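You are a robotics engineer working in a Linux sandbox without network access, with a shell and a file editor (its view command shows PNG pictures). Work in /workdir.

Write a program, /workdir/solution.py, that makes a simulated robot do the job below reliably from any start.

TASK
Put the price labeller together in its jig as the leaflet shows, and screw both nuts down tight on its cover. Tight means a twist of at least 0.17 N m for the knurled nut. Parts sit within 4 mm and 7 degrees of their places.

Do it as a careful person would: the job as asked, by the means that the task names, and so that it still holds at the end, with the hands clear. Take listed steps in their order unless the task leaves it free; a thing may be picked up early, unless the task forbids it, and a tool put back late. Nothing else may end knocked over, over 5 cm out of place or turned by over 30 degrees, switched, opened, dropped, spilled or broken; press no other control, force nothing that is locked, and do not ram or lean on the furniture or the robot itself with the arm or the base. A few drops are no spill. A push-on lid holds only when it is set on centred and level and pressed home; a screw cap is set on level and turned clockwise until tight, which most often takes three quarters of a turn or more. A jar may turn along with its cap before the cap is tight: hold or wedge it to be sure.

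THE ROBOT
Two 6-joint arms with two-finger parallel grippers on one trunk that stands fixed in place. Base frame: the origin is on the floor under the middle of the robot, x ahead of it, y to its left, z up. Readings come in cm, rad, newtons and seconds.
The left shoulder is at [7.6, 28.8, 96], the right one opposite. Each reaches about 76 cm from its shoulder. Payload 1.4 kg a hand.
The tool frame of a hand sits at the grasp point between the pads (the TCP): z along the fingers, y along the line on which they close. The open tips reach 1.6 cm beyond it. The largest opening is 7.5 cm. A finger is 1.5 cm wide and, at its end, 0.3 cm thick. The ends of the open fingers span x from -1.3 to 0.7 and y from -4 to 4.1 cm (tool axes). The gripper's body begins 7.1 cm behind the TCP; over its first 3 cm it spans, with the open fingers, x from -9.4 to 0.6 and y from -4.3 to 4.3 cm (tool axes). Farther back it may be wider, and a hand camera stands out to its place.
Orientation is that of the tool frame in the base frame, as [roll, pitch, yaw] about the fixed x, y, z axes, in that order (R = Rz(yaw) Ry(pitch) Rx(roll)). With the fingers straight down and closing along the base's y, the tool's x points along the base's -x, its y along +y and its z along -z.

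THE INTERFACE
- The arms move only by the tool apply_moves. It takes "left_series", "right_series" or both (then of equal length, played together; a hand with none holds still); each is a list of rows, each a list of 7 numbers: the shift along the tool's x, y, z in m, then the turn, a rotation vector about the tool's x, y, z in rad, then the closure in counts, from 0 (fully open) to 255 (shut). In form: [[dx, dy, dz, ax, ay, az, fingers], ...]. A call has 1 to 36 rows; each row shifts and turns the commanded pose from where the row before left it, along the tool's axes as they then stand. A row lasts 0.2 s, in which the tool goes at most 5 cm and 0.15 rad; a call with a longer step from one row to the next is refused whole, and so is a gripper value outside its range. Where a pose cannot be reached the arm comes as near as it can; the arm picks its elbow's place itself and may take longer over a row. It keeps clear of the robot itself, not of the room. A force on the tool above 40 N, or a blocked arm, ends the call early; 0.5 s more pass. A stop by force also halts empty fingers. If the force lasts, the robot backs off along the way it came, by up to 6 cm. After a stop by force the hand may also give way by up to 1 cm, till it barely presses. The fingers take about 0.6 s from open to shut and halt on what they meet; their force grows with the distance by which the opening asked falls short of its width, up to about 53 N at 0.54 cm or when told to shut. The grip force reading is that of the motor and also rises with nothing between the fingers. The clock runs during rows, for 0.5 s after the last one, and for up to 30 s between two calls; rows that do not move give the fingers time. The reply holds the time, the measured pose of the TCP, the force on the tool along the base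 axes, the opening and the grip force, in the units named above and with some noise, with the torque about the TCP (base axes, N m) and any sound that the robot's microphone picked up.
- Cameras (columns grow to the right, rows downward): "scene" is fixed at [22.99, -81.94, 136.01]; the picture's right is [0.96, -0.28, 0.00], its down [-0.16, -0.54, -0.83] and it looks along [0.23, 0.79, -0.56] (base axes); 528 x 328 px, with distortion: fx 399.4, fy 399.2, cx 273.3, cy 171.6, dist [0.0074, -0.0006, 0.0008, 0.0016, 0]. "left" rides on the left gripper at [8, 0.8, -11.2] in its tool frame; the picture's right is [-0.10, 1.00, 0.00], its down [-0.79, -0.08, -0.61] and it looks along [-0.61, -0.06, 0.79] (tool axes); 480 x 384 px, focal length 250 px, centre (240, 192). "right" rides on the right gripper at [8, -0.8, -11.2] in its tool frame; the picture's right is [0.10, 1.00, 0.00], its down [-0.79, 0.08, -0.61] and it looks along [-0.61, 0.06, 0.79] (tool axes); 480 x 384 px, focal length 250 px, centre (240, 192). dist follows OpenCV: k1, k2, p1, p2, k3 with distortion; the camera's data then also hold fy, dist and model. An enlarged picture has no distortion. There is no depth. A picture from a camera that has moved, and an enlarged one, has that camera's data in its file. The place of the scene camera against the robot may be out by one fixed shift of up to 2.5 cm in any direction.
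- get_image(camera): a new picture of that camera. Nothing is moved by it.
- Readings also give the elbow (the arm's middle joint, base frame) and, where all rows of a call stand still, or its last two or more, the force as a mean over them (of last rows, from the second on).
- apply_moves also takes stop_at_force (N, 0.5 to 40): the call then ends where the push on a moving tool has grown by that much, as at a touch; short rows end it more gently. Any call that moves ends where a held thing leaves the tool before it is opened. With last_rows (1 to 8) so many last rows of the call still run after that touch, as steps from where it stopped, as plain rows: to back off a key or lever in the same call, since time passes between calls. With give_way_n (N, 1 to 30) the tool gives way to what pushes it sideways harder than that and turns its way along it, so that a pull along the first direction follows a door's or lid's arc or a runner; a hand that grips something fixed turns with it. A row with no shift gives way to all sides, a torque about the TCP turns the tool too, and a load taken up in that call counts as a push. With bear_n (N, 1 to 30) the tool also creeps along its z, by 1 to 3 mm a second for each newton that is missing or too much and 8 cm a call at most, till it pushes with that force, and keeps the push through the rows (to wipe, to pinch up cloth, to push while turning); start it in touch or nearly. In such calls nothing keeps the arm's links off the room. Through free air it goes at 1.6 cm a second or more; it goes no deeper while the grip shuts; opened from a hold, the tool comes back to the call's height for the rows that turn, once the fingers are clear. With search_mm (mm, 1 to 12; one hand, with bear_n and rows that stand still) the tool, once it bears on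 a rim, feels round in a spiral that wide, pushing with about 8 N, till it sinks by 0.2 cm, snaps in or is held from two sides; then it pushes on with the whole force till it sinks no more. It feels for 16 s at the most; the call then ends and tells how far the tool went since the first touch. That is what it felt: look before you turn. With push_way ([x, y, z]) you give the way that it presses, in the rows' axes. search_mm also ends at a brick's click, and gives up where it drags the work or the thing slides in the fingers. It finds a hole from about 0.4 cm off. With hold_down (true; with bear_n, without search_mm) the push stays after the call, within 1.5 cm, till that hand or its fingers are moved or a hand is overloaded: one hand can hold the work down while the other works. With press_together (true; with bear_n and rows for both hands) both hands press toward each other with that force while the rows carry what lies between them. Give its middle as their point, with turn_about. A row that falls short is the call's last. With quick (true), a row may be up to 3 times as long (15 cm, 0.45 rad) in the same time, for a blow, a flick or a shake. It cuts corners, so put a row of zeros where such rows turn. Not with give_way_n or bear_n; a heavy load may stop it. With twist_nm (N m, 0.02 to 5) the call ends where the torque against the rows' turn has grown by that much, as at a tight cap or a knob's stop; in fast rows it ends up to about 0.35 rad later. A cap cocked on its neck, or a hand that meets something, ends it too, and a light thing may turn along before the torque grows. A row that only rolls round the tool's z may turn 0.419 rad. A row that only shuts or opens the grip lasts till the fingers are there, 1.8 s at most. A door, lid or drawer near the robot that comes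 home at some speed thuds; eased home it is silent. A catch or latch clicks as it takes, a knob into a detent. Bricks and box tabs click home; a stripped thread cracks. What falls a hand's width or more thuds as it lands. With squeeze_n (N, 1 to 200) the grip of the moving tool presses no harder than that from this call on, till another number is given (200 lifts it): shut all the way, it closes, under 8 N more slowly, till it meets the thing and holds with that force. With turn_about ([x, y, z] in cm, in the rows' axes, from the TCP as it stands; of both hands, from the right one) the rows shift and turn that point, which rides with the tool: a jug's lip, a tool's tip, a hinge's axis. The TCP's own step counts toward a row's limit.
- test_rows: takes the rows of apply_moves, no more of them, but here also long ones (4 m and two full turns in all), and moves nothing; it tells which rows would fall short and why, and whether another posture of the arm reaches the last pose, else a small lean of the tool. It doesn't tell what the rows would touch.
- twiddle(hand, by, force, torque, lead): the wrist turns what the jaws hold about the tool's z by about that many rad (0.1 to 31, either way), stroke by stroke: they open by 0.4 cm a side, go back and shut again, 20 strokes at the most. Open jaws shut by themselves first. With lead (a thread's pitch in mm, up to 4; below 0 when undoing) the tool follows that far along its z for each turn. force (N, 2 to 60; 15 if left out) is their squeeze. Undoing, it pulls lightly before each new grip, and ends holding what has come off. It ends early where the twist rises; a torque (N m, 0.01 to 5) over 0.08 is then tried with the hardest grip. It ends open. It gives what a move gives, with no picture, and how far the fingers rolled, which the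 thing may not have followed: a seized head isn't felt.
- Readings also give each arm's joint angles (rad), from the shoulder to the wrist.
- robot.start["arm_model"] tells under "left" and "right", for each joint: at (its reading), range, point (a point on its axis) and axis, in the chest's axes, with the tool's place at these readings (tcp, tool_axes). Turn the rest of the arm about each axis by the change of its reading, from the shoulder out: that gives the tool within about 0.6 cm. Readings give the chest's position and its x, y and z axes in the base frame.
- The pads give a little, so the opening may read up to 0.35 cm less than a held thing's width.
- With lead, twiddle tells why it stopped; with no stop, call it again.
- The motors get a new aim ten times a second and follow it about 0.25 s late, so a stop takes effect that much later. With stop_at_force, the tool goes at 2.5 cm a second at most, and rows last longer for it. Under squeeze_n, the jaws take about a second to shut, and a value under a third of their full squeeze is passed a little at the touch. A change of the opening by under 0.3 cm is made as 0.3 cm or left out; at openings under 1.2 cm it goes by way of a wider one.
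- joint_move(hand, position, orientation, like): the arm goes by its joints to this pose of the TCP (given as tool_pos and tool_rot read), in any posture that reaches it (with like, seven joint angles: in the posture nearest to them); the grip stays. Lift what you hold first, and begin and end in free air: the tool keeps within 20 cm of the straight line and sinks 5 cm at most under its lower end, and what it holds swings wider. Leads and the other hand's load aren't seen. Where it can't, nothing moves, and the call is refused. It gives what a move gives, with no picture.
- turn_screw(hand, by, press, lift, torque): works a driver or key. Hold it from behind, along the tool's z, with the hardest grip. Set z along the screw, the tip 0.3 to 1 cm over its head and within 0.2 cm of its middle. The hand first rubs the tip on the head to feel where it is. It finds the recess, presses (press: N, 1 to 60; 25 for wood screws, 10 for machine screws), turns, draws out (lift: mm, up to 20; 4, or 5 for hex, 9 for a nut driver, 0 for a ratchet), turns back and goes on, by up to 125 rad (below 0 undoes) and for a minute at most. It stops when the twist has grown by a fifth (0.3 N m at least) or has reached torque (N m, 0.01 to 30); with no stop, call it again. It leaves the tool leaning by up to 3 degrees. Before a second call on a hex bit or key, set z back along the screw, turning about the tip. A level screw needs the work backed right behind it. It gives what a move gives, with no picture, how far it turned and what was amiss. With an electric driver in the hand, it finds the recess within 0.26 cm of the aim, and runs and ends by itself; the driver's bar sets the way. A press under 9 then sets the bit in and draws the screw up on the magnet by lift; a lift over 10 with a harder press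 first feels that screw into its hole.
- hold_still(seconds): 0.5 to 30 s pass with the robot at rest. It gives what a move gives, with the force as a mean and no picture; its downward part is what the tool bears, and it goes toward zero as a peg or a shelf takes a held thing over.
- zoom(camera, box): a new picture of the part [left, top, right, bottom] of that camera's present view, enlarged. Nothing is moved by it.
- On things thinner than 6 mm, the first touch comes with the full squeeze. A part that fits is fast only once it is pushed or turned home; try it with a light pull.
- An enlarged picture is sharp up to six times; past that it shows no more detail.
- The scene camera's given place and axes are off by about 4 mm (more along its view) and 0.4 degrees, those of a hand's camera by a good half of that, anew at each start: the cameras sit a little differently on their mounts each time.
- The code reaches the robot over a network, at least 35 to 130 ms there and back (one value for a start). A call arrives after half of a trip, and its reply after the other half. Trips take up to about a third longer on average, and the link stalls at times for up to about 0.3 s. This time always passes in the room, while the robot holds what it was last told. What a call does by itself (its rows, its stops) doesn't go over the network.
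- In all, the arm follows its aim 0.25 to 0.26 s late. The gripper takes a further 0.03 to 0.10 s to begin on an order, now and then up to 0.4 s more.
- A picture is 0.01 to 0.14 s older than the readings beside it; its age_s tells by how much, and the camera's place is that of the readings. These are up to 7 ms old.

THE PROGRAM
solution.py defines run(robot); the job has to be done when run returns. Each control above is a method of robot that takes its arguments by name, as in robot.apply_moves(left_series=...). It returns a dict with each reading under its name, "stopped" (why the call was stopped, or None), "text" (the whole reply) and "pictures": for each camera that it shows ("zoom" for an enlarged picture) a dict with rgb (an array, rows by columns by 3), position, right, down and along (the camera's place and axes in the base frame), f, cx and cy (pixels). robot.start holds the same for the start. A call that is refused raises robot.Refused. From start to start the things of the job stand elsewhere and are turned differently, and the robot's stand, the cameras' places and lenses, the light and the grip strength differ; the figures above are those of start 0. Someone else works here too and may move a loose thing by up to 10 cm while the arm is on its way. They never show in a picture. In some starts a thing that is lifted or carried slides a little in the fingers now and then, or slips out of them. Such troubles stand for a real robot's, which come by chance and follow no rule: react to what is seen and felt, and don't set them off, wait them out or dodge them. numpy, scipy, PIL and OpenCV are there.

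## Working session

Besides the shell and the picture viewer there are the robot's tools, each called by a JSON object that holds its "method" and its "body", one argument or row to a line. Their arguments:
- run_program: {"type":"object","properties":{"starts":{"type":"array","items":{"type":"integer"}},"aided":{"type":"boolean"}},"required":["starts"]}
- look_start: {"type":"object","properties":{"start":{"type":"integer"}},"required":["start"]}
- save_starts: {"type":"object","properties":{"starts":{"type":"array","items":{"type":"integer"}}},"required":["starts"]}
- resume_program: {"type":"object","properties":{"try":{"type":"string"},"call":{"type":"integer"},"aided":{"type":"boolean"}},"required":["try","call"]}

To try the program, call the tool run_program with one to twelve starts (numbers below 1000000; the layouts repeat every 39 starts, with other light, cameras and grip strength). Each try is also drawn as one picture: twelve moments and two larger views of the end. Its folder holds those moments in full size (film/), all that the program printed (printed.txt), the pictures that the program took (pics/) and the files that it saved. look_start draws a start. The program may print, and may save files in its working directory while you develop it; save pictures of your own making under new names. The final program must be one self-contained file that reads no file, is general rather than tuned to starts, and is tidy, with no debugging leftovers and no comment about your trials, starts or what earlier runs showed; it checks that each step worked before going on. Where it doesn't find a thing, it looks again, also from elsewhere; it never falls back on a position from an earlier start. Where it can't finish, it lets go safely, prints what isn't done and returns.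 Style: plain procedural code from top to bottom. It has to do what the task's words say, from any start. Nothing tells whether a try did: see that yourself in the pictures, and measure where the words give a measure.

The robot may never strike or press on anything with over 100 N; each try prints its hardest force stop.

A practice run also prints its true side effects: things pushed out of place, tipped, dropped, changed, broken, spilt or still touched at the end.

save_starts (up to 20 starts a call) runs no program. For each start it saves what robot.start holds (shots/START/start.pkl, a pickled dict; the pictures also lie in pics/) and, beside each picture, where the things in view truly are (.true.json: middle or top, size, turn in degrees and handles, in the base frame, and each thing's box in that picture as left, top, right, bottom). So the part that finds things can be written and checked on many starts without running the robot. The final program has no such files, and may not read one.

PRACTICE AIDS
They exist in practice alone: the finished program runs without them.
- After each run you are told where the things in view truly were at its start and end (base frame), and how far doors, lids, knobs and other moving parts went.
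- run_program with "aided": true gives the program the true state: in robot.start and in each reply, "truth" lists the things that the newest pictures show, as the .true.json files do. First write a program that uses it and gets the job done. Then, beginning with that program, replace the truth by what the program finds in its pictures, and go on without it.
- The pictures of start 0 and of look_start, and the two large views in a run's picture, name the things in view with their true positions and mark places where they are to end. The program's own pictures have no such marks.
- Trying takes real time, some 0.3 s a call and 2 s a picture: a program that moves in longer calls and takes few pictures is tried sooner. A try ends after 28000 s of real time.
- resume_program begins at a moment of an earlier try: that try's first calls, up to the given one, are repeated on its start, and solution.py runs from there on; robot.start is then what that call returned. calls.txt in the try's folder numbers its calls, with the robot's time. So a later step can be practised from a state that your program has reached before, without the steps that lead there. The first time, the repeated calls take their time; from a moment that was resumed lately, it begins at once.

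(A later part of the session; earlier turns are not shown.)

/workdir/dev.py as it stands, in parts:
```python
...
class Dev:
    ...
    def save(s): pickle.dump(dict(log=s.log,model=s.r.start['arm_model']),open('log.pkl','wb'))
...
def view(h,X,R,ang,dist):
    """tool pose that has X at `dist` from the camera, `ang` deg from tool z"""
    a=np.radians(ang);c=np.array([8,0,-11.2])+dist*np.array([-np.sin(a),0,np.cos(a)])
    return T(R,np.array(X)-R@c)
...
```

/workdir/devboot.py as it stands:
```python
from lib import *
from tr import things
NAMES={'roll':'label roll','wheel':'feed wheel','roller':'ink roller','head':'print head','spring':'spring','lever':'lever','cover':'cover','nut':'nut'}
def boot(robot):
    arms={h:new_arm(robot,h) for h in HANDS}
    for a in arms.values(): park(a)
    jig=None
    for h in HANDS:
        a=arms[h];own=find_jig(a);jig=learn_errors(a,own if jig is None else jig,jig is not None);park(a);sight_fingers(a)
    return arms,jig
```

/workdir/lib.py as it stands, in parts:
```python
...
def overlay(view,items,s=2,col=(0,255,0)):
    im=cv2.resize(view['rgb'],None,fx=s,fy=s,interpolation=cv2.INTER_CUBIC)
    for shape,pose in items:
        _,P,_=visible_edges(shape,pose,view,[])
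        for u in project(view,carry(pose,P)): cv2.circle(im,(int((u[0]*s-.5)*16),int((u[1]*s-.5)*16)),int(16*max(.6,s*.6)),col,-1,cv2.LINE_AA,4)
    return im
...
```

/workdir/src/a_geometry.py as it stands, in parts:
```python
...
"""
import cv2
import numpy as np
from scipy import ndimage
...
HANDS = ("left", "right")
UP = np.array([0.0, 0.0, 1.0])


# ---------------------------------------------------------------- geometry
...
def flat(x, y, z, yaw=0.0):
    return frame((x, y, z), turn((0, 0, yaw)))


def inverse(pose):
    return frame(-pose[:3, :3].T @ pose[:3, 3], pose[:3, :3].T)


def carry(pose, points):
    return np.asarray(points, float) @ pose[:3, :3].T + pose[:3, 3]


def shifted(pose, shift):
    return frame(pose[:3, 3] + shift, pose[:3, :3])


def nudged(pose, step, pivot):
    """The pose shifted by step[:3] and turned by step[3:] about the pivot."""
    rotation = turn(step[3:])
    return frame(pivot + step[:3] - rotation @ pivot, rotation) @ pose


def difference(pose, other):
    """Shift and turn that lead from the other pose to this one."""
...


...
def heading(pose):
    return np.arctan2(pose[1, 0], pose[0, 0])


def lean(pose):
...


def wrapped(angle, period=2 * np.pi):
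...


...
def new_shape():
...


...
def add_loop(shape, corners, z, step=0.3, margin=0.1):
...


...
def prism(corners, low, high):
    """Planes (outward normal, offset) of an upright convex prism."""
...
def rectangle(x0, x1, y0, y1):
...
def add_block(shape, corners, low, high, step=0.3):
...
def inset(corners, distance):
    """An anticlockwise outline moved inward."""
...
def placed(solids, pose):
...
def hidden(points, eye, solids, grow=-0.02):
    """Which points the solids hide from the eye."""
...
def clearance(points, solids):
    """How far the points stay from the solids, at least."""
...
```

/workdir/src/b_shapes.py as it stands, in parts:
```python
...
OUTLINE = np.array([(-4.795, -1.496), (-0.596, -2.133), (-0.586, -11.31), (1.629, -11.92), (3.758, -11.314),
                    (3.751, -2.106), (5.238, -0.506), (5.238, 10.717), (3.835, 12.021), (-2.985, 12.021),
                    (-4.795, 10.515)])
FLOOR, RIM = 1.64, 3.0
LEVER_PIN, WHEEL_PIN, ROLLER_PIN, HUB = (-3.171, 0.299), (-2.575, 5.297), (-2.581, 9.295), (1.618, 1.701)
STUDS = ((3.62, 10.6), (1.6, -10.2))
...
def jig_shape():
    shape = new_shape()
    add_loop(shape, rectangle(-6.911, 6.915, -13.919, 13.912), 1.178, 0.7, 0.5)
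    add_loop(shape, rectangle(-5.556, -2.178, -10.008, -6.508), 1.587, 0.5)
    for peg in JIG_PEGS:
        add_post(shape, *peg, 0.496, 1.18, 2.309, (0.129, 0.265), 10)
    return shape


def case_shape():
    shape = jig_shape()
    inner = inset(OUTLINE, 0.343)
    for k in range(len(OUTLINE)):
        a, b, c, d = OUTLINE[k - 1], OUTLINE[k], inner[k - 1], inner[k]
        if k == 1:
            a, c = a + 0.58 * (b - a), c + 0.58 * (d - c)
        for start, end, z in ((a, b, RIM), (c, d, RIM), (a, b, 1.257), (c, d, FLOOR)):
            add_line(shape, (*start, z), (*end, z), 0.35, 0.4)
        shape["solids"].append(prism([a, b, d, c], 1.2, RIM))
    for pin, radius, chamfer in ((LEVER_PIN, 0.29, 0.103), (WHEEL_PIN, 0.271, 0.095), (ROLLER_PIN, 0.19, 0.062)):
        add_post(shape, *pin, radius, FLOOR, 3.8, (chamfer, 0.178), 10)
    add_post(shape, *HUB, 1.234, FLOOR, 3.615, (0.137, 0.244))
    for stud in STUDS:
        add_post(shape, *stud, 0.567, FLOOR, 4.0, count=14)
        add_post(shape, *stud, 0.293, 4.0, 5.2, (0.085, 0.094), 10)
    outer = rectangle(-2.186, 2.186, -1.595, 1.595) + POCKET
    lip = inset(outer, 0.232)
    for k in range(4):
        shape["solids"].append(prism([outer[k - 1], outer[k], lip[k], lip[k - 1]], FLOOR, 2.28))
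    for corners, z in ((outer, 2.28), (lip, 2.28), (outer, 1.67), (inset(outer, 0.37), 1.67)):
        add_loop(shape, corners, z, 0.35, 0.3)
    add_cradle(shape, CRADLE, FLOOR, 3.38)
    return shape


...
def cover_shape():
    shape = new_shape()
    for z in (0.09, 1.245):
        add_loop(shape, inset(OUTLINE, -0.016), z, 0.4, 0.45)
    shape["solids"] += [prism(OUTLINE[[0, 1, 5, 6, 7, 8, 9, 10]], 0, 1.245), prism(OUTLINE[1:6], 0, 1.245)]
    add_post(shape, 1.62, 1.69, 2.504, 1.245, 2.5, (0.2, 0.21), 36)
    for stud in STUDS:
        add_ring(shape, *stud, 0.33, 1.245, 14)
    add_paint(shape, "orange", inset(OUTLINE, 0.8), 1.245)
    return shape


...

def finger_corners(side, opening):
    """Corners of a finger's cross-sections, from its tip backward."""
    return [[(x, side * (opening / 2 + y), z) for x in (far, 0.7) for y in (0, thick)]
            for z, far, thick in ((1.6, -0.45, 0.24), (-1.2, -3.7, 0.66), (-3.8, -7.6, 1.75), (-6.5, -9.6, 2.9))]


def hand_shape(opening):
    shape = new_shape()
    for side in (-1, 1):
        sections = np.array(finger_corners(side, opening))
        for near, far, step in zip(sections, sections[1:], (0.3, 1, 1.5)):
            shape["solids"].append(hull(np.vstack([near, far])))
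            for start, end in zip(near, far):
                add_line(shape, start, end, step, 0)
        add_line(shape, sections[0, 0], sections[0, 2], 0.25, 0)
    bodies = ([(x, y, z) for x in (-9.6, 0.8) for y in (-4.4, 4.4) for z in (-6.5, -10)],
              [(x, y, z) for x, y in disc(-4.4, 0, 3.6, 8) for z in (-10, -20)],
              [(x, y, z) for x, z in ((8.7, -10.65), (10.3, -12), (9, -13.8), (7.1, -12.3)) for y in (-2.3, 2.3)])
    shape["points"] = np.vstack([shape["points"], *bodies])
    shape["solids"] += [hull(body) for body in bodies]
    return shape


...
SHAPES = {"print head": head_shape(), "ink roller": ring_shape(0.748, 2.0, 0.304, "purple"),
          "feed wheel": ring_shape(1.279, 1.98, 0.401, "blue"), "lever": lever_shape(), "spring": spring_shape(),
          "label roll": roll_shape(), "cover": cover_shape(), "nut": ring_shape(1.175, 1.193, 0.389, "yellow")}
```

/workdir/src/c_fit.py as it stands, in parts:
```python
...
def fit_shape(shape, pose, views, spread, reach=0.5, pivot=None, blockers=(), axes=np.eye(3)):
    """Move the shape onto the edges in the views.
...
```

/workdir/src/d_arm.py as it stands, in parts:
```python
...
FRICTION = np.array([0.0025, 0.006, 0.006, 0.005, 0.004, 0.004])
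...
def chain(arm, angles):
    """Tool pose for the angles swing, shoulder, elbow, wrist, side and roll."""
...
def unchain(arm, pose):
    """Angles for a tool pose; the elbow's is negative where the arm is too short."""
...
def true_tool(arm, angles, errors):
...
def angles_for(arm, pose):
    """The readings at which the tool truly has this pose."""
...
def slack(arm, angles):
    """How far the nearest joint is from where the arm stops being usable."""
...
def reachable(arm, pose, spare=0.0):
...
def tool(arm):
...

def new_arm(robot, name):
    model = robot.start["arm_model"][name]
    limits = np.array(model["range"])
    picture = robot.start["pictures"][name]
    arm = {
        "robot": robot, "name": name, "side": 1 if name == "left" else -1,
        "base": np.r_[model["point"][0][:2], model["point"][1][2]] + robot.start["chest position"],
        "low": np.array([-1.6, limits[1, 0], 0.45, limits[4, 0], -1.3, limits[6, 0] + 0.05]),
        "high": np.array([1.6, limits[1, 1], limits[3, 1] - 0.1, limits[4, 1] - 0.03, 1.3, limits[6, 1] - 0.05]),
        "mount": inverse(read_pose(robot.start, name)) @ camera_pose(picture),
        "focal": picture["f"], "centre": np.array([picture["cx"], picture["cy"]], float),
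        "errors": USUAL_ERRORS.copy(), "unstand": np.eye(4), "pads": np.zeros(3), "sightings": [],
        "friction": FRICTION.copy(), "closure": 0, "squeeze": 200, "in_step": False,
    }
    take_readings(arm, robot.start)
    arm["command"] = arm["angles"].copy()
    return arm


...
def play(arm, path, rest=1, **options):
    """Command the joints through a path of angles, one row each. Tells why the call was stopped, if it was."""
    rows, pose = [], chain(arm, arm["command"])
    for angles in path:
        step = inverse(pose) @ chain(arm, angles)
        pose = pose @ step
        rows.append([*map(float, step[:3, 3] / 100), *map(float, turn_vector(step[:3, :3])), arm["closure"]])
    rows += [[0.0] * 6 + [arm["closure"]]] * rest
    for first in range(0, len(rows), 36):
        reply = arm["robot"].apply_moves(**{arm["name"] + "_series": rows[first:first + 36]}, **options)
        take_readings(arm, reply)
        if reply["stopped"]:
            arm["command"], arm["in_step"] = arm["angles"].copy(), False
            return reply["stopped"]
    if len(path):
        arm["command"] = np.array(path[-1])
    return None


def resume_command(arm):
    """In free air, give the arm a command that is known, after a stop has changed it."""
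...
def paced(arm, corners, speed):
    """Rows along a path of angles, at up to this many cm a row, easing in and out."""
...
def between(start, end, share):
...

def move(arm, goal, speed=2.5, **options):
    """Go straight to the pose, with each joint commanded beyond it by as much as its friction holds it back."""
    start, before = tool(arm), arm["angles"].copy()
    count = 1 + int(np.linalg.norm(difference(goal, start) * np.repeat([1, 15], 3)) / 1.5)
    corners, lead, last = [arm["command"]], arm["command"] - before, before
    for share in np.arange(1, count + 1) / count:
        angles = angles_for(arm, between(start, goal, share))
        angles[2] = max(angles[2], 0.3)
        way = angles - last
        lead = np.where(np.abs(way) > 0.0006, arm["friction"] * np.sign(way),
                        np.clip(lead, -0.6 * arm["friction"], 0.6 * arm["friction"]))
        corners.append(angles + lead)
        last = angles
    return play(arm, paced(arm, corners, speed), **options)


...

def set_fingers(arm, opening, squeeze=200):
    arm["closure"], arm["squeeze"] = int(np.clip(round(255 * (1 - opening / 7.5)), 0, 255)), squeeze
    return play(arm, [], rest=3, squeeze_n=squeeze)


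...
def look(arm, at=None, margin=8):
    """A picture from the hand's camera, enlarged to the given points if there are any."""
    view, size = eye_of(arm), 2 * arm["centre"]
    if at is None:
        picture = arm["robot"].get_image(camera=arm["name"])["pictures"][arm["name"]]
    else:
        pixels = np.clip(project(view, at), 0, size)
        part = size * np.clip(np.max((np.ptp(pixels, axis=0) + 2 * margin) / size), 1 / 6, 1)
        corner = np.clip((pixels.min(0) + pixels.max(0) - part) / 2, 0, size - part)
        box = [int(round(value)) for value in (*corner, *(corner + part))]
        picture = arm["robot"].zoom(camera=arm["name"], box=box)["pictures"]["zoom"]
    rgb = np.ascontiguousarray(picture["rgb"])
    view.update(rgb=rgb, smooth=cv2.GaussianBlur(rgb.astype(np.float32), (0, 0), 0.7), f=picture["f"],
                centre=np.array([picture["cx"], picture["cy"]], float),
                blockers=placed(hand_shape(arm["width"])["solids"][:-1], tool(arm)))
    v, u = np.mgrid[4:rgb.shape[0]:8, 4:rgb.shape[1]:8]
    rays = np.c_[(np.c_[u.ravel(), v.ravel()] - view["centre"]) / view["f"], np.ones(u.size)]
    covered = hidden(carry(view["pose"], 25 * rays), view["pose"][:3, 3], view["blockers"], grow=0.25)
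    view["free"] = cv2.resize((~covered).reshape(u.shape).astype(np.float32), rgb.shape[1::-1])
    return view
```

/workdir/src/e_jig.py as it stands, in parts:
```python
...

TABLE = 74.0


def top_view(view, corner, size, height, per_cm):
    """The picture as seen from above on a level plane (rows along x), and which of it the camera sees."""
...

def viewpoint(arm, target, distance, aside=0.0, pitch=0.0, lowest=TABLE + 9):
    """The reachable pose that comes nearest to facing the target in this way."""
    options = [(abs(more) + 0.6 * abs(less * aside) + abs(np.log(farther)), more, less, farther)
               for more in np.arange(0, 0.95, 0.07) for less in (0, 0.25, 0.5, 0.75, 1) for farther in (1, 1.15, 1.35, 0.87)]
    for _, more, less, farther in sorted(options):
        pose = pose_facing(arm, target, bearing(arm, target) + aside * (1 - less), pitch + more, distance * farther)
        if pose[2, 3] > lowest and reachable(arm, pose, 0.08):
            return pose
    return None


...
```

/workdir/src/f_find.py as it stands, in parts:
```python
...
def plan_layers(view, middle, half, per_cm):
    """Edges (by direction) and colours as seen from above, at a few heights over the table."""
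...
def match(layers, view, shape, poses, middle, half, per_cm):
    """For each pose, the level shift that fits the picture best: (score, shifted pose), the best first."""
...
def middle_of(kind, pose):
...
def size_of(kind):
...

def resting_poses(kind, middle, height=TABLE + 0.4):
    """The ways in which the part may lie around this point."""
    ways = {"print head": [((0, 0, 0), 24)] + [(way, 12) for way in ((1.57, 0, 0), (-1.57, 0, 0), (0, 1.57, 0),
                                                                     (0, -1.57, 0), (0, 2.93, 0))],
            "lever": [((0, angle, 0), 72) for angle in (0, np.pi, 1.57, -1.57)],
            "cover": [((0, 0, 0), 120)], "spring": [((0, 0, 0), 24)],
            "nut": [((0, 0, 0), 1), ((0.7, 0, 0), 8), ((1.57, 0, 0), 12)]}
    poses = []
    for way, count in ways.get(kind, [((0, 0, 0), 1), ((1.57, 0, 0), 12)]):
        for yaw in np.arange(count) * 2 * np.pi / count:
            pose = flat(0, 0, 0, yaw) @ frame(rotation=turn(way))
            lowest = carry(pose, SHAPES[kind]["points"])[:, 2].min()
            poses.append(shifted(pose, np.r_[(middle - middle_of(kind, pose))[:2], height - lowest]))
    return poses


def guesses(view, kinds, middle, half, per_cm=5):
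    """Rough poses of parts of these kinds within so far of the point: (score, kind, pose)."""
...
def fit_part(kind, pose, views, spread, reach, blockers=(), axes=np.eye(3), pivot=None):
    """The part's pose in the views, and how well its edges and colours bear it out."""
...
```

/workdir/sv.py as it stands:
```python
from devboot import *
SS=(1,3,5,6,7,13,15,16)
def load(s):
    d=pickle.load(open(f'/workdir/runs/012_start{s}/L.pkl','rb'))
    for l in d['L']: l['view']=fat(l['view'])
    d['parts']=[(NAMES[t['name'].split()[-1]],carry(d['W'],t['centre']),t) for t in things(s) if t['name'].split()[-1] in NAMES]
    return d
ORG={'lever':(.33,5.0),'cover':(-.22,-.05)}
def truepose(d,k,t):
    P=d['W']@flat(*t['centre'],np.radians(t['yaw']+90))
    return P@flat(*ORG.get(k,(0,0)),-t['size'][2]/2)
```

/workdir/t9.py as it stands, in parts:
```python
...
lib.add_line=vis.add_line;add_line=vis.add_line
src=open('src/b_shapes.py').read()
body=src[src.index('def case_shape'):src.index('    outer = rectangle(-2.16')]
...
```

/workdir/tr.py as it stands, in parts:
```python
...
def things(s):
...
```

View /workdir/start0/pics/000_scene.png

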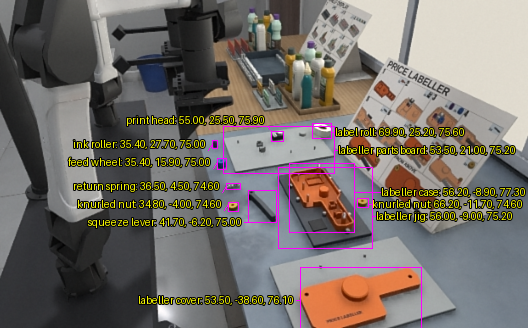

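```bash
cd /workdir; cat solution.py | tail -60; cat tr.py; python tr.py; cat dev.py | head -40
```

```text
import sys; sys.path.insert(0,'/workdir')
from devboot import *
def run(robot):
    s=int(os.getcwd().split('start')[-1])
    arms,jig=boot(robot);print([(len(a['sightings']),a['pads']) for a in arms.values()])
    L=[];T={}
    def rec(a,tag,at,**k):
        v=look(a,at);L.append(dict(tag=tag,hand=a['name'],view=slim(v),tool=tool(a),width=a['width'],**k))
    def box(c,r): return c+np.array([(x,y,z) for x in(-r,r) for y in(-r,r) for z in(-1,1)])
    for h in HANDS:
        a=arms[h];sd=a['side'];set_fingers(a,0)
        def tr():
            for t in robot.get_image(camera=h)['truth']:
                if 'centre' in t: T[(t['name'],round(t['centre'][0]),round(t['centre'][1]))]=t
        c=carry(jig,(0,0,1));swing(a,viewpoint(a,c,30,0));rec(a,'jig',case_corners(jig),c=c)
        for x,y,d,r,tag in [(14,0,42,25,'leaflet'),(-3,30*sd,42,22,'board')]+[(x,y*sd,33,11,'window') for x,y in ((-15,0),(-15,19),(-15,38),(3,38),(20,38),(20,22),(3,19),(6,0))]:
            c=carry(jig,(x,y,1))
            if c[0]<30: c[0]=30
            G=viewpoint(a,c,d,0,-0.15,lowest=TABLE+12)
            if G is None: print('none',x,y);continue
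            if swing(a,G): print('stopped',x,y)
            rec(a,tag,box(c,r) if tag!='leaflet' else None,c=c)
            if tag!='window' or x==20: tr()
        tj=[t for t in T.values() if t['name']=='labeller jig'][0];W=jig@inverse(flat(*tj['centre'][:2],74))
        for t in things(s):
            n=t['name'].split()[-1]
            if n not in NAMES: continue
            c=carry(W,t['centre'])
            if (c[1]>-6)!=(h=='left'): continue
            big=max(t['size'])
            for aside,pitch in ((0.7,0),(-.7,.35)):
                G=viewpoint(a,c,21 if big<13 else 32,aside,pitch,lowest=81)
                if G is None: continue
                if swing(a,G): print('stopped',n)
                rec(a,n,box(c,big/2+1.5),c=c,true=t)
        park(a)
    pickle.dump(dict(L=L,jig=jig,W=W,T=list(T.values()),arms={h:{k:v for k,v in a.items() if k!='robot'} for h,a in arms.items()}),open('L.pkl','wb'))
import json,glob
def things(s):
    d={}
    for f in glob.glob(f'/workdir/shots/{s}/pics/*.true.json'):
        for o in json.load(open(f))['things']:
            if 'centre' in o: d[(o['name'],tuple(o['centre']))]=o
    return [d[k] for k in sorted(d)]
if __name__=='__main__':
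  for s in range(20):
    print(s,' | '.join(f"{o['name'].split()[-1]} {o['centre'][0]:.0f},{o['centre'][1]:.0f}"+(f",y{o['yaw']:.0f}" if o['name'].split()[-1] in('head','spring','lever','cover') else '')+(f",T{o['tilt']}" if o['tilt']>2 else '') for o in things(s) if o['name'].split()[-1] in('jig','roll','wheel','roller','head','spring','lever','cover','nut')))
0 wheel 35,16 | roller 35,28 | nut 35,-4 | nut 66,-12 | roll 70,25,T12 | cover 54,-39,y1 | jig 56,-9 | head 55,26,y-90 | spring 36,4,y179 | lever 42,-6,y-68
1 wheel 48,40 | roller 74,30 | nut 61,-14 | nut 62,-22 | roll 30,35 | cover 47,-30,y-3 | head 52,33,y127 | spring 40,22,y0 | lever 50,19,y-6
2 wheel 72,21 | roller 66,28 | nut 42,-22 | nut 64,-32 | roll 56,26 | cover 48,-35,y166 | jig 56,-9 | head 49,18,y-1 | spring 45,-2,y135 | lever 40,20,y97
3 wheel 69,30 | roller 44,19 | nut 41,-24,T42 | nut 50,-21 | roll 39,16 | cover 48,-37,y180 | jig 51,-4 | head 51,23,y-167 | spring 35,29,y59 | lever 29,31,y100
4 wheel 30,9 | roller 38,24 | nut 26,-13 | nut 43,-24 | roll 29,43,T12 | cover 36,-34,y2 | jig 41,1 | head 35,28,y119 | spring 55,28,y-94,T158 | lever 45,45,y1
5 wheel 36,21 | roller 37,4 | nut 40,-22 | nut 68,-26 | roll 44,22 | cover 53,-42,y0 | jig 56,-9 | head 52,16,y173 | spring 63,10,y86,T19 | lever 44,33,y-6,T90
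6 wheel 25,4 | roller 52,-13 | nut 28,-20 | nut 51,-29 | roll 55,19,T11 | cover 38,-42,y4 | jig 41,-9 | head 42,20,y32 | spring 56,30,y64,T159 | lever 28,32,y-85,T7
7 wheel 48,37 | roller 41,12 | nut 38,-1 | nut 65,-19 | roll 61,43,T9 | cover 52,-31,y2 | jig 56,1 | head 56,30,y86 | spring 36,17,y58 | lever 37,30,y32,T7
8 wheel 45,31 | roller 38,17 | nut 32,-13 | nut 35,-50 | roll 55,33,T12 | cover 42,-42,y2 | jig 46,-9 | head 42,23,y-112 | spring 63,24,y120 | lever 31,-1,y-114
9 wheel 44,2 | roller 34,9 | nut 38,-8 | nut 53,-22 | roll 57,17 | cover 51,-35,y-6 | jig 56,-4 | head 55,26,y105 | spring 42,16,y-174 | lever 42,34,y10
10 wheel 74,24 | roller 42,1 | nut 37,-20 | nut 63,-23 | roll 66,41 | cover 48,-40,y-92 | jig 56,-4 | head 55,30,y-90 | spring 36,26,y-161 | lever 39,18,y178
11 wheel 51,21 | roller 31,18 | nut 36,-16 | nut 45,-23 | roll 68,35 | cover 43,-32,y0 | jig 46,1 | head 44,33,y19 | spring 60,26,y-74 | lever 26,37,y-101
12 wheel 56,44 | roller 70,32 | nut 40,-3 | nut 54,-16 | roll 40,12 | cover 54,-33,y24 | jig 56,1 | head 49,33,y-178 | spring 36,39,y24 | lever 42,32,y-96
13 wheel 66,4 | roller 35,36 | nut 42,2 | nut 44,-15 | roll 43,37,T13 | cover 52,-36,y136 | jig 56,-4 | head 55,30,y-90 | spring 42,14,y84,T13 | lever 64,24,y-41
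14 wheel 72,31 | roller 60,45 | nut 49,-21 | nut 64,-15 | roll 30,33 | cover 47,-34,y1 | jig 51,1 | head 52,32,y167 | spring 37,17,y-168 | lever 36,11,y-11
15 wheel 31,7 | roller 35,15 | nut 34,-25 | nut 35,-14 | roll 74,33 | cover 48,-33,y2 | jig 51,1 | head 48,36,y92 | spring 34,17,y-177,T86 | lever 44,26,y-73
16 wheel 23,7 | roller 38,36 | nut 30,-4 | nut 40,-22 | roll 71,40 | cover 42,-32,y6 | jig 46,1 | head 47,32,y95 | spring 60,26,y-103 | lever 24,34,y103
17 wheel 68,29 | roller 52,22 | nut 30,-12 | nut 56,-27 | roll 52,35 | cover 43,-37,y1 | jig 46,-4 | head 43,22,y24 | spring 26,34,y-84 | lever 34,38,y12
18 wheel 45,24 | roller 30,28 | nut 36,-18 | nut 36,3 | roll 54,45 | cover 43,-29,y172 | jig 51,1 | head 50,36,y-90 | spring 38,24,y51 | lever 75,28,y33
19 wheel 39,43 | roller 45,22 | nut 34,-18 | nut 57,-4 | roll 30,8 | cover 43,-29,y-3 | jig 46,1 | head 39,28,y-29 | spring 32,43,y163,T135 | lever 51,38,y-47
import numpy as np,pickle
from kin import *
def pose(r,h): return T(rpy(r[h+'_tool_rot']),r[h+'_tool_pos'])
class Dev:
    def __init__(s,robot):
        s.r=robot;s.arm={h:Arm(robot.start['arm_model'][h]) for h in ('left','right')}
        s.last=robot.start;s.cmd={h:pose(s.last,h) for h in s.arm};s.log=[];s.grip={'left':0,'right':0}
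    def q(s,h): return np.array(s.last[h+'_joint angles'])[J]
    def jm(s,h,G):
        q,ok=s.arm[h].ik(G,s.q(h))
        if not ok: print('unreachable',h,G[:3,3]);return False
        try: s.last=s.r.joint_move(hand=h,position=list(G[:3,3]),orientation=list(Rot.from_matrix(G[:3,:3]).as_euler('xyz')),like=list(np.insert(q,2,0)))
        except s.r.Refused as e: print('refused',e);return False
        s.cmd[h]=G.copy();return True
    def go(s,h,G,step=2.5,extra=0,**kw):
        C=s.cmd[h];w=Rot.from_matrix(C[:3,:3].T@G[:3,:3]).as_rotvec();d=G[:3,3]-C[:3,3]
        n=int(max(1,np.ceil(np.linalg.norm(d)/step),np.ceil(np.linalg.norm(w)/0.12)))
        rows=[list((C[:3,:3]@rv(w*k/n)).T@d/n/100)+list(w/n)+[s.grip[h]] for k in range(n)]+[[0]*6+[s.grip[h]]]*extra
        for i in range(0,len(rows),36): s.last=s.r.apply_moves(**{h+'_series':rows[i:i+36]},**kw)
        s.cmd[h]=G.copy() if not s.last['stopped'] else pose(s.last,h)
        return s.last
    def still(s,t=0.5): s.last=s.r.hold_still(seconds=t)
    def pic(s,h,box=None,tag=''):
        r=s.r.get_image(camera=h) if box is None else s.r.zoom(camera=h,box=[int(b) for b in box])
        p=r['pictures'][h if box is None else 'zoom']
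        s.log.append(dict(tag=tag,hand=h,box=box,pic=p,read={k:v for k,v in s.last.items() if k not in('pictures','text','truth','arm_model')},truth=r.get('truth'),cmd=s.cmd.get(h)))
        return p
    def save(s): pickle.dump(dict(log=s.log,model=s.r.start['arm_model']),open('log.pkl','wb'))
def camT(p): 
    R=np.array([p['right'],p['down'],p['along']],float).T;U,_,V=np.linalg.svd(R);return T(U@V,p['position'])
def proj(p,X,C=None):
    C=camT(p) if C is None else C
    Y=(np.asarray(X,float)-C[:3,3])@C[:3,:3];return Y[...,:2]/Y[...,2:]*p['f']+[p['cx'],p['cy']]
def boxat(c,z):
    w,h=480/z,384/z;x=np.clip(c[0]-w/2,0,480-w);y=np.clip(c[1]-h/2,0,384-h);return [round(x),round(y),round(x)+round(w),round(y)+round(h)]
def view(h,X,R,ang,dist):
    """tool pose that has X at `dist` from the camera, `ang` deg from tool z"""
    a=np.radians(ang);c=np.array([8,0,-11.2])+dist*np.array([-np.sin(a),0,np.cos(a)])
    return T(R,np.array(X)-R@c)
def rectify(p,C,z,x0,x1,y0,y1,s,grid=1):
```

```bash
cd /workdir; cat > t11.py <<'EOF'
from sv import *
import time
for s in SS:
    d=load(s);jig=d['jig'];out=[]
    for l in d['L']:
        v=l['view'];t=time.time()
        if l['tag']=='board':
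            k=0 if l['hand']=='left' else 1
            mid=l['c']*(1,1,0)+(0,0,TABLE)
            layers=plan_layers(v,mid,28,2)
            f=match(layers,v,BOARDS[k],[flat(*mid,y) for y in np.radians(np.arange(-16,17,2))],mid,9,2)
            p,sc,n=fit_shape(BOARDS[k],f[0][1],[v],[.5,.5,.1,.004,.004,.03],.8)
            tt=[t for t in things(s) if 'board' in t['name'] and (t['centre'][1]>0)==(k==0)]
            e=(p[:3,3]-carry(d['W'],tt[0]['centre']))[:2].round(1) if tt else None
            out.append(f"B{k} {f[0][0]:.2f} {sc:.2f} {e} {np.degrees(heading(p)):.0f}/{tt[0]['yaw'] if tt else 0:.0f}")
        if l['tag']=='leaflet':
            best=max((fit_shape(LEAFLET,jig@flat(16.5,y,0,a),[v],[1,2,.1,.003,.003,.06],3) for y in(-4,0,4) for a in(-.1,0,.1)),key=lambda r:r[1])
            p=inverse(jig)@best[0]
            out.append(f"L {best[1]:.2f} n{best[2]} {p[0,3]:.1f},{p[1,3]:.1f},{np.degrees(heading(p)):.0f}")
    print(s,' | '.join(out))
EOF
time python t11.py
```

```text
1 L 0.94 n83 15.5,-1.3,3 | B0 0.80 0.73 [0.  0.4] 0/-90 | L 0.90 n87 15.6,-1.7,3 | B1 0.80 0.89 [ 0.  -0.5] -2/-93
3 L 0.94 n80 18.3,-3.1,-3 | B0 0.83 0.70 [0.2 0.4] -1/-90 | L 0.96 n71 18.4,-3.5,-3 | B1 0.81 0.79 [-0.1 -0.1] -3/-93
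5 L 0.91 n87 16.9,-3.1,4 | B0 0.75 0.83 [0.4 0.5] 0/-90 | L 0.86 n84 16.5,-2.6,3 | B1 0.82 0.81 [-0.2 -0.1] 1/-90
6 L 1.00 n63 16.9,1.1,-0 | B0 0.74 0.69 [0.1 0.2] 0/-90 | L 0.90 n83 16.9,0.7,-0 | B1 0.81 0.80 [-0. -0.] 3/-86
7 L 0.79 n89 19.7,2.3,-14 | B0 0.86 0.72 [0.3 0.3] 0/-90 | L 0.99 n77 19.7,1.9,-14 | B1 0.81 0.81 [-0.1 -0.2] 2/-88
13 L 0.99 n78 18.7,-2.1,5 | B0 0.78 0.79 None 1/0 | L 0.88 n83 18.6,-2.4,5 | B1 0.69 0.58 [-0.1 -0.3] 6/-84
15 L 1.00 n76 19.5,1.3,7 | B0 0.78 0.78 [-0.   0.4] -2/-91 | L 0.96 n81 19.8,1.0,7 | B1 0.76 0.87 [-0.1 -0.4] 3/-88
16 L 0.90 n81 19.4,-0.7,-7 | B0 0.78 0.81 [-0.1  0.4] 1/-90 | L 1.00 n67 19.0,-1.1,-7 | B1 0.77 0.83 [-0.3 -0.3] 7/-84
real	0m3.757s
user	0m4.380s
sys	0m0.382s
```

```bash
cd /workdir; python - <<'EOF'
import re
def sub(f,a,b,n=1):
    s=open(f).read(); assert a in s,(f,a); open(f,'w').write(s.replace(a,b,n))
sub('src/a_geometry.py','UP = np.array([0.0, 0.0, 1.0])\n','UP = np.array([0.0, 0.0, 1.0])\nTABLE = 74.0\n')
sub('src/e_jig.py','TABLE = 74.0\n\n\n','')
sub('src/b_shapes.py','''    add_loop(shape, rectangle(-6.911, 6.915, -13.919, 13.912), 1.178, 0.7, 0.5)
    add_loop(shape, rectangle(-5.556, -2.178, -10.008, -6.508), 1.587, 0.5)
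''','''    for corners, z, step, margin in ((rectangle(-6.911, 6.915, -13.919, 13.912), 1.178, 0.7, 0.5),
                                     (rectangle(-5.556, -2.178, -10.008, -6.508), 1.587, 0.5, 0.1)):
        add_loop(shape, corners, z, step, margin)
        shape["solids"].append(prism(corners, 0, z))
''')
sub('src/b_shapes.py','''    inner = inset(OUTLINE, 0.343)
''','''    shape["solids"] += [prism(inset(OUTLINE[half], 0.1), 1.2, FLOOR) for half in HALVES]
    inner = inset(OUTLINE, 0.343)
''')
sub('src/b_shapes.py','FLOOR, RIM = 1.64, 3.0\n','HALVES = [0, 1, 5, 6, 7, 8, 9, 10], [1, 2, 3, 4, 5]\nFLOOR, RIM = 1.64, 3.0\n')
sub('src/b_shapes.py','[prism(OUTLINE[[0, 1, 5, 6, 7, 8, 9, 10]], 0, 1.245), prism(OUTLINE[1:6], 0, 1.245)]','[prism(OUTLINE[half], 0, 1.245) for half in HALVES]')
sub('src/b_shapes.py','def finger_corners(','''def box_shape(x0, x1, y0, y1, low, high):
    shape = new_shape()
    add_block(shape, rectangle(x0, x1, y0, y1), low, high, 2.0)
    return shape


def finger_corners(''')
sub('src/b_shapes.py','def hand_shape(opening):','@functools.lru_cache(maxsize=None)\ndef hand_shape(opening):')
sub('src/a_geometry.py','import cv2\n','import functools\n\nimport cv2\n')
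EOF
cat > src/c_room.py <<'EOF'

# ---------------------------------------------------------------- keeping clear of things

def new_thing(kind, shape, pose, berth=0.0):
    """Something in the room; the hands keep the berth from it on top of their usual clearance."""
    return put({"kind": kind, "shape": shape, "berth": berth}, pose)


def put(thing, pose):
    points = carry(pose, thing["shape"]["points"])
    thing.update(pose=pose, points=points, solids=placed(thing["shape"]["solids"], pose),
                 low=points.min(0) - thing["berth"] - 1, high=points.max(0) + thing["berth"] + 1)
    return thing


def others(things, *left_out):
    return [thing for thing in things if not any(thing is one for one in left_out)]


def room(things, shape, pose):
    """How far the shape at this pose stays from the table and the things, up to 1 cm."""
    points = carry(pose, shape["points"])
    low, high = points.min(0), points.max(0)
    gap = min(1.0, low[2] - TABLE)
    for thing in things:
        if gap > 0 and np.all(thing["low"] < high) and np.all(thing["high"] > low):
            near = points[np.all((points > thing["low"]) & (points < thing["high"]), 1)]
            theirs = carry(inverse(pose), thing["points"][thing["points"][:, 2] > low[2] - 1])
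            gap = min(gap, min(clearance(near, thing["solids"]), clearance(theirs, shape["solids"])) - thing["berth"])
    return gap


def support(things, point):
    """The height of the table or board at this point."""
    for thing in things:
        if thing["kind"] == "board" and np.all(np.abs(carry(inverse(thing["pose"]), point)[:2]) < (15, 10)):
            return TABLE + 0.8
    return TABLE
EOF
python - <<'EOF'
import sys; sys.path.insert(0,'/workdir')
from sv import *
d=load(1)
for t in d['T']: print(t['name'],np.round(carry(inverse(d['W']@np.eye(4))@np.eye(4),t['centre'])*0+t['centre'],1),t['size'],t['yaw'])
EOF
```

```text
label roll [30.2 34.7 75.1] [5.6, 5.6, 2.2] 155.0
feed wheel [47.7 39.8 75.8] [2.6, 2.5, 2.0] -62.0
ink roller [74.1 29.6 75. ] [1.5, 1.5, 2.0] 89.0
print head [52.3 32.8 75.9] [2.4, 3.6, 2.2] 127.0
return spring [39.8 21.6 75.4] [4.0, 1.2, 1.2] 0.0
squeeze lever [49.5 19.2 75. ] [12.0, 2.5, 2.0] -6.0
labeller cover [ 47.  -30.3  76.1] [23.9, 10.0, 2.6] -3.0
knurled nut [ 61.9 -21.9  75.4] [2.4, 2.3, 1.2] -148.0
knurled nut [ 61.2 -14.5  74.6] [2.4, 2.3, 1.2] 145.0
labeller case [51.2  1.1 77.3] [23.9, 10.0, 4.0] -90.0
labeller jig [51.   1.  75.2] [28.0, 14.0, 2.4] -90.0
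labeller leaflet [75.9 -0.1 87.3] [42.0, 19.3, 26.5] -87.0
labeller parts board [48.5 31.  75.2] [20.0, 30.0, 2.4] -90.0
cover board [ 47.2 -27.   74.8] [20.0, 30.0, 1.6] -93.0
cistern block box [ 61.  -48.5  78.1] [5.4, 3.6, 8.2] -86.0
small toilet cleaner bottle [66.6 55.1 82.9] [6.2, 4.0, 17.0] 78.0
bleach ticket [53.6 62.2 77.1] [6.4, 0.4, 4.6] -90.0
small bathroom cleaner bottle [74.4 55.2 82.9] [6.0, 3.8, 17.0] -84.0
small floor cleaner bottle [66.6 64.  82.9] [6.5, 4.1, 17.1] -100.0
toilet cleaner ticket [58.4 62.2 77.1] [6.4, 0.4, 4.6] -90.0
small floor cleaner bottle [74.4 64.  82.9] [6.5, 4.1, 17.1] -78.0
cistern block box [ 70.  -48.   78.1] [5.4, 3.6, 8.2] -96.0Traceback (most recent call last):
  File "<stdin>", line 4, in <module>
KeyError: 'size'
```

```bash
cd /workdir; python - <<'EOF'
s=open('src/d_arm.py').read()
a=s.index('def move(arm');b=s.index('def set_fingers')
new='''def line(arm, start, goal):
    """Readings along the straight way between two poses."""
    count = 1 + int(np.linalg.norm(difference(goal, start) * np.repeat([1, 15], 3)))
    path = np.array([angles_for(arm, between(start, goal, share)) for share in np.arange(1, count + 1) / count])
    path[:, 2] = np.maximum(path[:, 2], 0.3)
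    return path


def move(arm, goal, speed=1.5, **options):
    """Go straight on to the pose, with each joint commanded beyond it by as much as it was last seen to trail."""
    path = line(arm, arm["goal"], goal) + arm["sense"] * FRICTION + arm["trail"]
    arm["goal"] = goal
    return play(arm, paced(arm, [arm["command"], *path], speed), **options)


def approach(arm, goal):
    """Come down on the pose so that every joint slides a known way, and learn how far each trails its command."""
    end, above = angles_for(arm, goal), shifted(goal, 0.6 * UP)
    back = angles_for(arm, above) - end
    arm["sense"] = np.where(np.abs(back) > 0.0005, -np.sign(back), arm["sense"])
    turning = end - arm["sense"] * (np.maximum(np.abs(back), 0.6 * FRICTION) + FRICTION) + arm["trail"]
    command = end + arm["sense"] * FRICTION + arm["trail"]
    path = paced(arm, [arm["command"], *(line(arm, arm["goal"], above)[:-1] + arm["trail"]), turning], 2.0)
    arm["goal"] = goal
    stopped = play(arm, path + [turning + share * (command - turning) for share in (0, 0.5, 0.85, 1)])
    if not stopped:
        arm["approaches"] += 1
        arm["trail"] = arm["trail"] + np.clip(end - arm["angles"], -0.03, 0.03) / min(arm["approaches"] + 0.15, 3)
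    return stopped


def settle(arm, goal, within, tries):
    """Come down on the pose until the readings agree with it."""
    for _ in range(tries):
        if approach(arm, goal):
            return False
        if np.linalg.norm(tool(arm)[:3, 3] - goal[:3, 3]) < within:
            return True
    return False


def room_for_hand(arm, pose):
    """The clearance of the hand and of what it holds."""
    things = others(arm["things"], arm["load"])
    gap = room(things, hand_shape(round(arm["width"], 1)), pose)
    return gap if arm["load"] is None else min(gap, room(things, arm["load"]["shape"], pose @ arm["held"]))


def arc(arm, start, end, inward, upward):
    """A path by the joints that sinks no lower than its ends, bent inward and upward by so much."""
    heights, path = (chain(arm, start)[2, 3], chain(arm, end)[2, 3]), []
    for share in np.linspace(0, 1, 25):
        angles, bend = start + share * (end - start), min(1.0, 4 * share, 4 - 4 * share)
        pose = chain(arm, angles)
        shift = (max(0.0, np.interp(share, (0, 1), heights) - pose[2, 3]) + bend * upward) * UP
        bent = unchain(arm, shifted(pose, shift - bend * inward * np.array([np.cos(angles[0]), np.sin(angles[0]), 0])))
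        path.append(bent if slack(arm, bent) > 0 else angles)
    return path


def swing(arm, goal):
    """Go to the pose by the joints, round what stands in the way."""
    if not arm["in_step"]:
        resume_command(arm)
    best = (-np.inf, None)
    for bend in ((0, 0), (2, 2), (6, 0), (6, 5), (-4, 2), (12, 3), (0, 8), (-6, 8), (12, 12)):
        path = arc(arm, arm["command"], angles_for(arm, goal), *bend)
        gaps = [room_for_hand(arm, true_tool(arm, angles, arm["errors"])) for angles in path]
        best = max(best, (min(gaps[1:-1]), path), key=lambda entry: entry[0])
        if best[0] >= min(0.8, gaps[0], gaps[-1]):
            break
    arm.update(goal=goal, trail=np.zeros(6), approaches=0)
    return play(arm, paced(arm, best[1], 4.0 if arm["load"] is None else 2.5))


'''
s=s[:a]+new+s[b:]
s=s.replace('def new_arm(robot, name):','def new_arm(robot, name, things):')
s=s.replace('''"robot": robot, "name": name,''','''"robot": robot, "things": things, "name": name,''')
s=s.replace('''        "friction": FRICTION.copy(), "closure": 0, "squeeze": 200, "in_step": False,
''','''        "sense": np.ones(6), "trail": np.zeros(6), "approaches": 0, "in_step": False, "closure": 0, "load": None,
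''')
s=s.replace('''    arm["command"] = arm["angles"].copy()
    return arm''','''    arm["command"], arm["goal"] = arm["angles"].copy(), tool(arm)
    return arm''')
s=s.replace('''            arm["command"], arm["in_step"] = arm["angles"].copy(), False
''','''            arm.update(command=arm["angles"].copy(), goal=tool(arm), in_step=False)
''')
s=s.replace('''    arm["closure"], arm["squeeze"] = int(np.clip(round(255 * (1 - opening / 7.5)), 0, 255)), squeeze
''','''    arm["closure"] = int(np.clip(round(255 * (1 - opening / 7.5)), 0, 255))
''')
s=s.replace('placed(hand_shape(arm["width"])','placed(hand_shape(round(arm["width"], 1))')
open('src/d_arm.py','w').write(s)
s=open('src/e_jig.py').read()
s=s.replace('if pose[2, 3] > lowest and reachable(arm, pose, 0.08):','if pose[2, 3] > TABLE + 8 and reachable(arm, pose, 0.08) and room_for_hand(arm, pose) > 0.9:')
s=s.replace('aside=0.0, pitch=0.0, lowest=TABLE + 9):','aside=0.0, pitch=0.0):')
open('src/e_jig.py','w').write(s)
s=open('src/f_find.py').read()
s=s.replace('def resting_poses(kind, middle, height=TABLE + 0.4):','def resting_poses(kind, middle):').replace('height - lowest]','middle[2] - lowest]')
s=s.replace('"""The ways in which the part may lie around this point."""','"""The ways in which the part may lie on this point."""')
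s+='''

def on_fixture(things, view, kind, pose):
    """Whether what looks like a part is only a piece of, or a picture on, something that stands here."""
    middle = middle_of(kind, pose)[None]
    solids = [solid for thing in things if thing["kind"] in ("leaflet", "bench") for solid in thing["solids"]]
    return hidden(middle, view["pose"][:3, 3], solids, 0.5)[0]


def upright(kind, pose):
    """Of the poses that a part's symmetry makes alike, the most upright one."""
    middle = middle_of(kind, np.eye(4))
    if kind == "spring":
        return pose @ nudged(np.eye(4), np.r_[0, 0, 0, 0, np.arctan2(pose[2, 0], pose[2, 2]), 0], middle)
    if kind in ROUND and pose[2, 2] < 0:
        return pose @ nudged(np.eye(4), np.r_[0, 0, 0, np.pi, 0, 0], middle)
    return pose


def identify(kind, foot, views):
    """The best pose of the part near this point in views from two sides, and its score."""
    found = [entry for view in views for entry in guesses(view, [kind], foot, 2.5, 8 if size_of(kind) < 5 else 4)]
    starts = []
    for _, _, pose in sorted(found, key=lambda entry: -entry[0]):
        if len(starts) < 5 and all(unlike(kind, pose, other)[0] > 0.5 or unlike(kind, pose, other)[1] > 0.5
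                                   for other in starts):
            starts.append(pose)
    best = (0.0, None)
    for pose in starts:
        tilt = min(0.15, 0.5 / size_of(kind))
        pose = fit_part(kind, pose, views, [0.3, 0.3, 0.4, tilt, tilt, tilt], 0.7)[0]
        pose = fit_part(kind, pose, views, [0.1, 0.1, 0.1, tilt / 2, tilt / 2, tilt / 2], 0.3)[0]
        score = np.mean([fit_part(kind, pose, [view], np.repeat([0.05, tilt / 10], 3), 0.1)[1] for view in views])
        best = max(best, (score, upright(kind, pose)), key=lambda entry: entry[0])
    return best


def unlike(kind, pose, other):
    """Distance and angle between two poses of a part, but for what its symmetry hides."""
    distance = np.linalg.norm(middle_of(kind, pose) - middle_of(kind, other))
    if kind in ROUND or kind == "spring":
        axis = 1 if kind == "spring" else 2
        return distance, np.arccos(min(1.0, abs(pose[:3, axis] @ other[:3, axis])))
    return distance, np.linalg.norm(difference(pose, other)[3:])
'''
open('src/f_find.py','w').write(s)
s=open('src/b_shapes.py').read()
s+='''ROUND = ("ink roller", "feed wheel", "label roll", "nut")
'''
open('src/b_shapes.py','w').write(s)
EOF
cat > t12.py <<'EOF'
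from sv import *
import time
R=[]
for s in map(int,sys.argv[1:]):
    d=load(s);out=[];L=[l for l in d['L'] if 'true' in l];t0=time.time()
    for k,c,t in d['parts']:
        ls=[l for l in L if l['true']['centre']==t['centre']]
        vs=[l['view'] for l in ls]
        sc,p=identify(k,np.r_[c[:2]+(.5,-.5),74.4],vs)
        if p is None: out.append(k+' NONE');continue
        pts=carry(p,SHAPES[k]['points']);m=middle_of(k,p)
        e=(m-c)*10
        y=f" y{np.degrees(wrapped(heading(p)-heading(d['W'])-np.radians(t['yaw']+90),np.pi if k=='spring' else 2*np.pi)):.0f}" if k not in ROUND else ''
        out.append(f"{k.split()[-1]} {sc:.2f} ({e[0]:.0f},{e[1]:.0f},{e[2]:.0f}){y} T{np.degrees(lean(p)):.0f}"+(f"/{t['tilt']}" if t['tilt']>2 else ''))
        R.append((s,k,p,sc,t['centre']))
    print(s,round(time.time()-t0),' | '.join(out))
pickle.dump(R,open(f'/tmp/R{sys.argv[1]}.pkl','wb'))
EOF
export OMP_NUM_THREADS=1 OPENBLAS_NUM_THREADS=1; python t12.py 1 3 5 6 > /tmp/o1 & python t12.py 7 13 15 16 > /tmp/o2; wait; cat /tmp/o1 /tmp/o2
```

```text
1 5 wheel 0.68 (-1,1,1) T2 | roller 0.80 (3,-0,-4) T1 | nut 0.82 (3,1,-4) T2 | nut 0.53 (7,2,-1) T1 | roll 0.90 (-1,2,1) T1 | cover 0.87 (2,-3,-2) y-0 T1 | head 0.91 (-0,-0,-1) y0 T0 | spring 0.41 (-2,-1,-1) y-1 T0 | lever 0.81 (-0,1,2) y-0 T1
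3 5 wheel 0.91 (-0,2,-3) T1 | roller 0.90 (1,-1,-1) T1 | nut 0.74 (0,-2,1) T44/42 | nut 0.74 (-1,-0,3) T1 | roll 0.92 (1,-1,-1) T0 | cover 0.87 (2,-1,-2) y-0 T0 | head 0.64 (-0,1,3) y-0 T3 | spring 0.44 (1,1,-2) y1 T2 | lever 0.90 (2,3,-0) y-0 T1
5 5 wheel 0.51 (1,3,3) T3 | roller 0.92 (-1,-0,1) T1 | nut 0.93 (1,-1,-0) T1 | nut 0.48 (-2,3,0) T1 | roll 0.59 (1,3,2) T3 | cover 0.92 (1,-1,-2) y0 T1 | head 0.76 (0,1,1) y0 T1 | spring 0.50 (6,1,-7) y-18 T1/19 | lever 0.73 (0,5,5) y90 T90/90
6 5 wheel 0.72 (-1,-1,0) T0 | roller 0.90 (2,0,-2) T0 | nut 0.85 (0,-1,1) T1 | nut 0.97 (2,-1,0) T0 | roll 0.89 (-1,2,0) T11/11 | cover 0.92 (2,-1,-1) y-0 T1 | head 0.79 (-2,1,3) y0 T1 | spring 0.47 (-0,3,-1) y-2 T9/159 | lever 0.57 (-0,1,0) y-11 T174/7
7 5 wheel 0.62 (1,2,3) T0 | roller 0.93 (2,-1,1) T1 | nut 0.89 (-1,-1,1) T1 | nut 0.56 (2,0,-2) T1 | roll 0.73 (3,2,-1) T8/9 | cover 0.88 (2,-1,-2) y-0 T1 | head 0.90 (1,-0,0) y0 T1 | spring 0.45 (1,-0,0) y3 T5 | lever 0.78 (2,2,1) y-1 T7/7
13 5 wheel 0.77 (2,-1,-2) T0 | roller 0.90 (1,3,2) T1 | nut 0.79 (-0,-0,1) T1 | nut 0.74 (0,-0,2) T1 | roll 0.86 (2,3,3) T13/13 | cover 0.86 (3,-2,-2) y-0 T1 | head 0.82 (3,1,-1) y-0 T1 | spring 0.56 (1,0,2) y-0 T12/13 | lever 0.83 (1,2,-0) y-0 T2
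15 5 wheel 0.79 (-0,-1,0) T1 | roller 0.91 (0,0,1) T1 | nut 0.82 (1,-2,2) T1 | nut 0.68 (-0,-1,2) T3 | roll 0.75 (4,2,-3) T1 | cover 0.91 (2,-3,-1) y0 T0 | head 0.74 (-0,1,2) y0 T3 | spring 0.52 (1,-0,-1) y-1 T3/86 | lever 0.89 (0,1,0) y0 T1
16 5 wheel 0.49 (-3,-1,-0) T5 | roller 0.80 (-2,4,3) T1 | nut 0.50 (-3,-0,-0) T7 | nut 0.81 (0,-2,1) T1 | roll 0.66 (5,7,1) T0 | cover 0.78 (0,-3,-3) y0 T1 | head 0.88 (1,3,-1) y-1 T1 | spring 0.39 (4,4,-3) y-3 T1 | lever 0.87 (-2,4,1) y-0 T0
```

```bash
cd /workdir; cat > t13.py <<'EOF'
from sv import *
R=pickle.load(open('/tmp/R1.pkl','rb'))+pickle.load(open('/tmp/R7.pkl','rb'))
ims=[]
for a in sys.argv[1:]:
    s,k,*i=a.split(':');s=int(s);d=load(s)
    r=[r for r in R if r[0]==s and r[1].endswith(k)][int(i[0]) if i else 0]
    ims+=[overlay(l['view'],[(SHAPES[r[1]],r[2])],.7) for l in d['L'] if 'true' in l and l['true']['centre']==r[4]]
from PIL import Image
h,w=ims[0].shape[:2];ims=[cv2.resize(i,(w,h)) for i in ims];ims+=[ims[0]*0]*(-len(ims)%4)
Image.fromarray(np.vstack([np.hstack(ims[i:i+4]) for i in range(0,len(ims),4)])).save('/tmp/a.png')
EOF
python t13.py 5:spring 16:spring 6:lever 1:nut:1 16:wheel 5:roll
```

```text
(no output)
```

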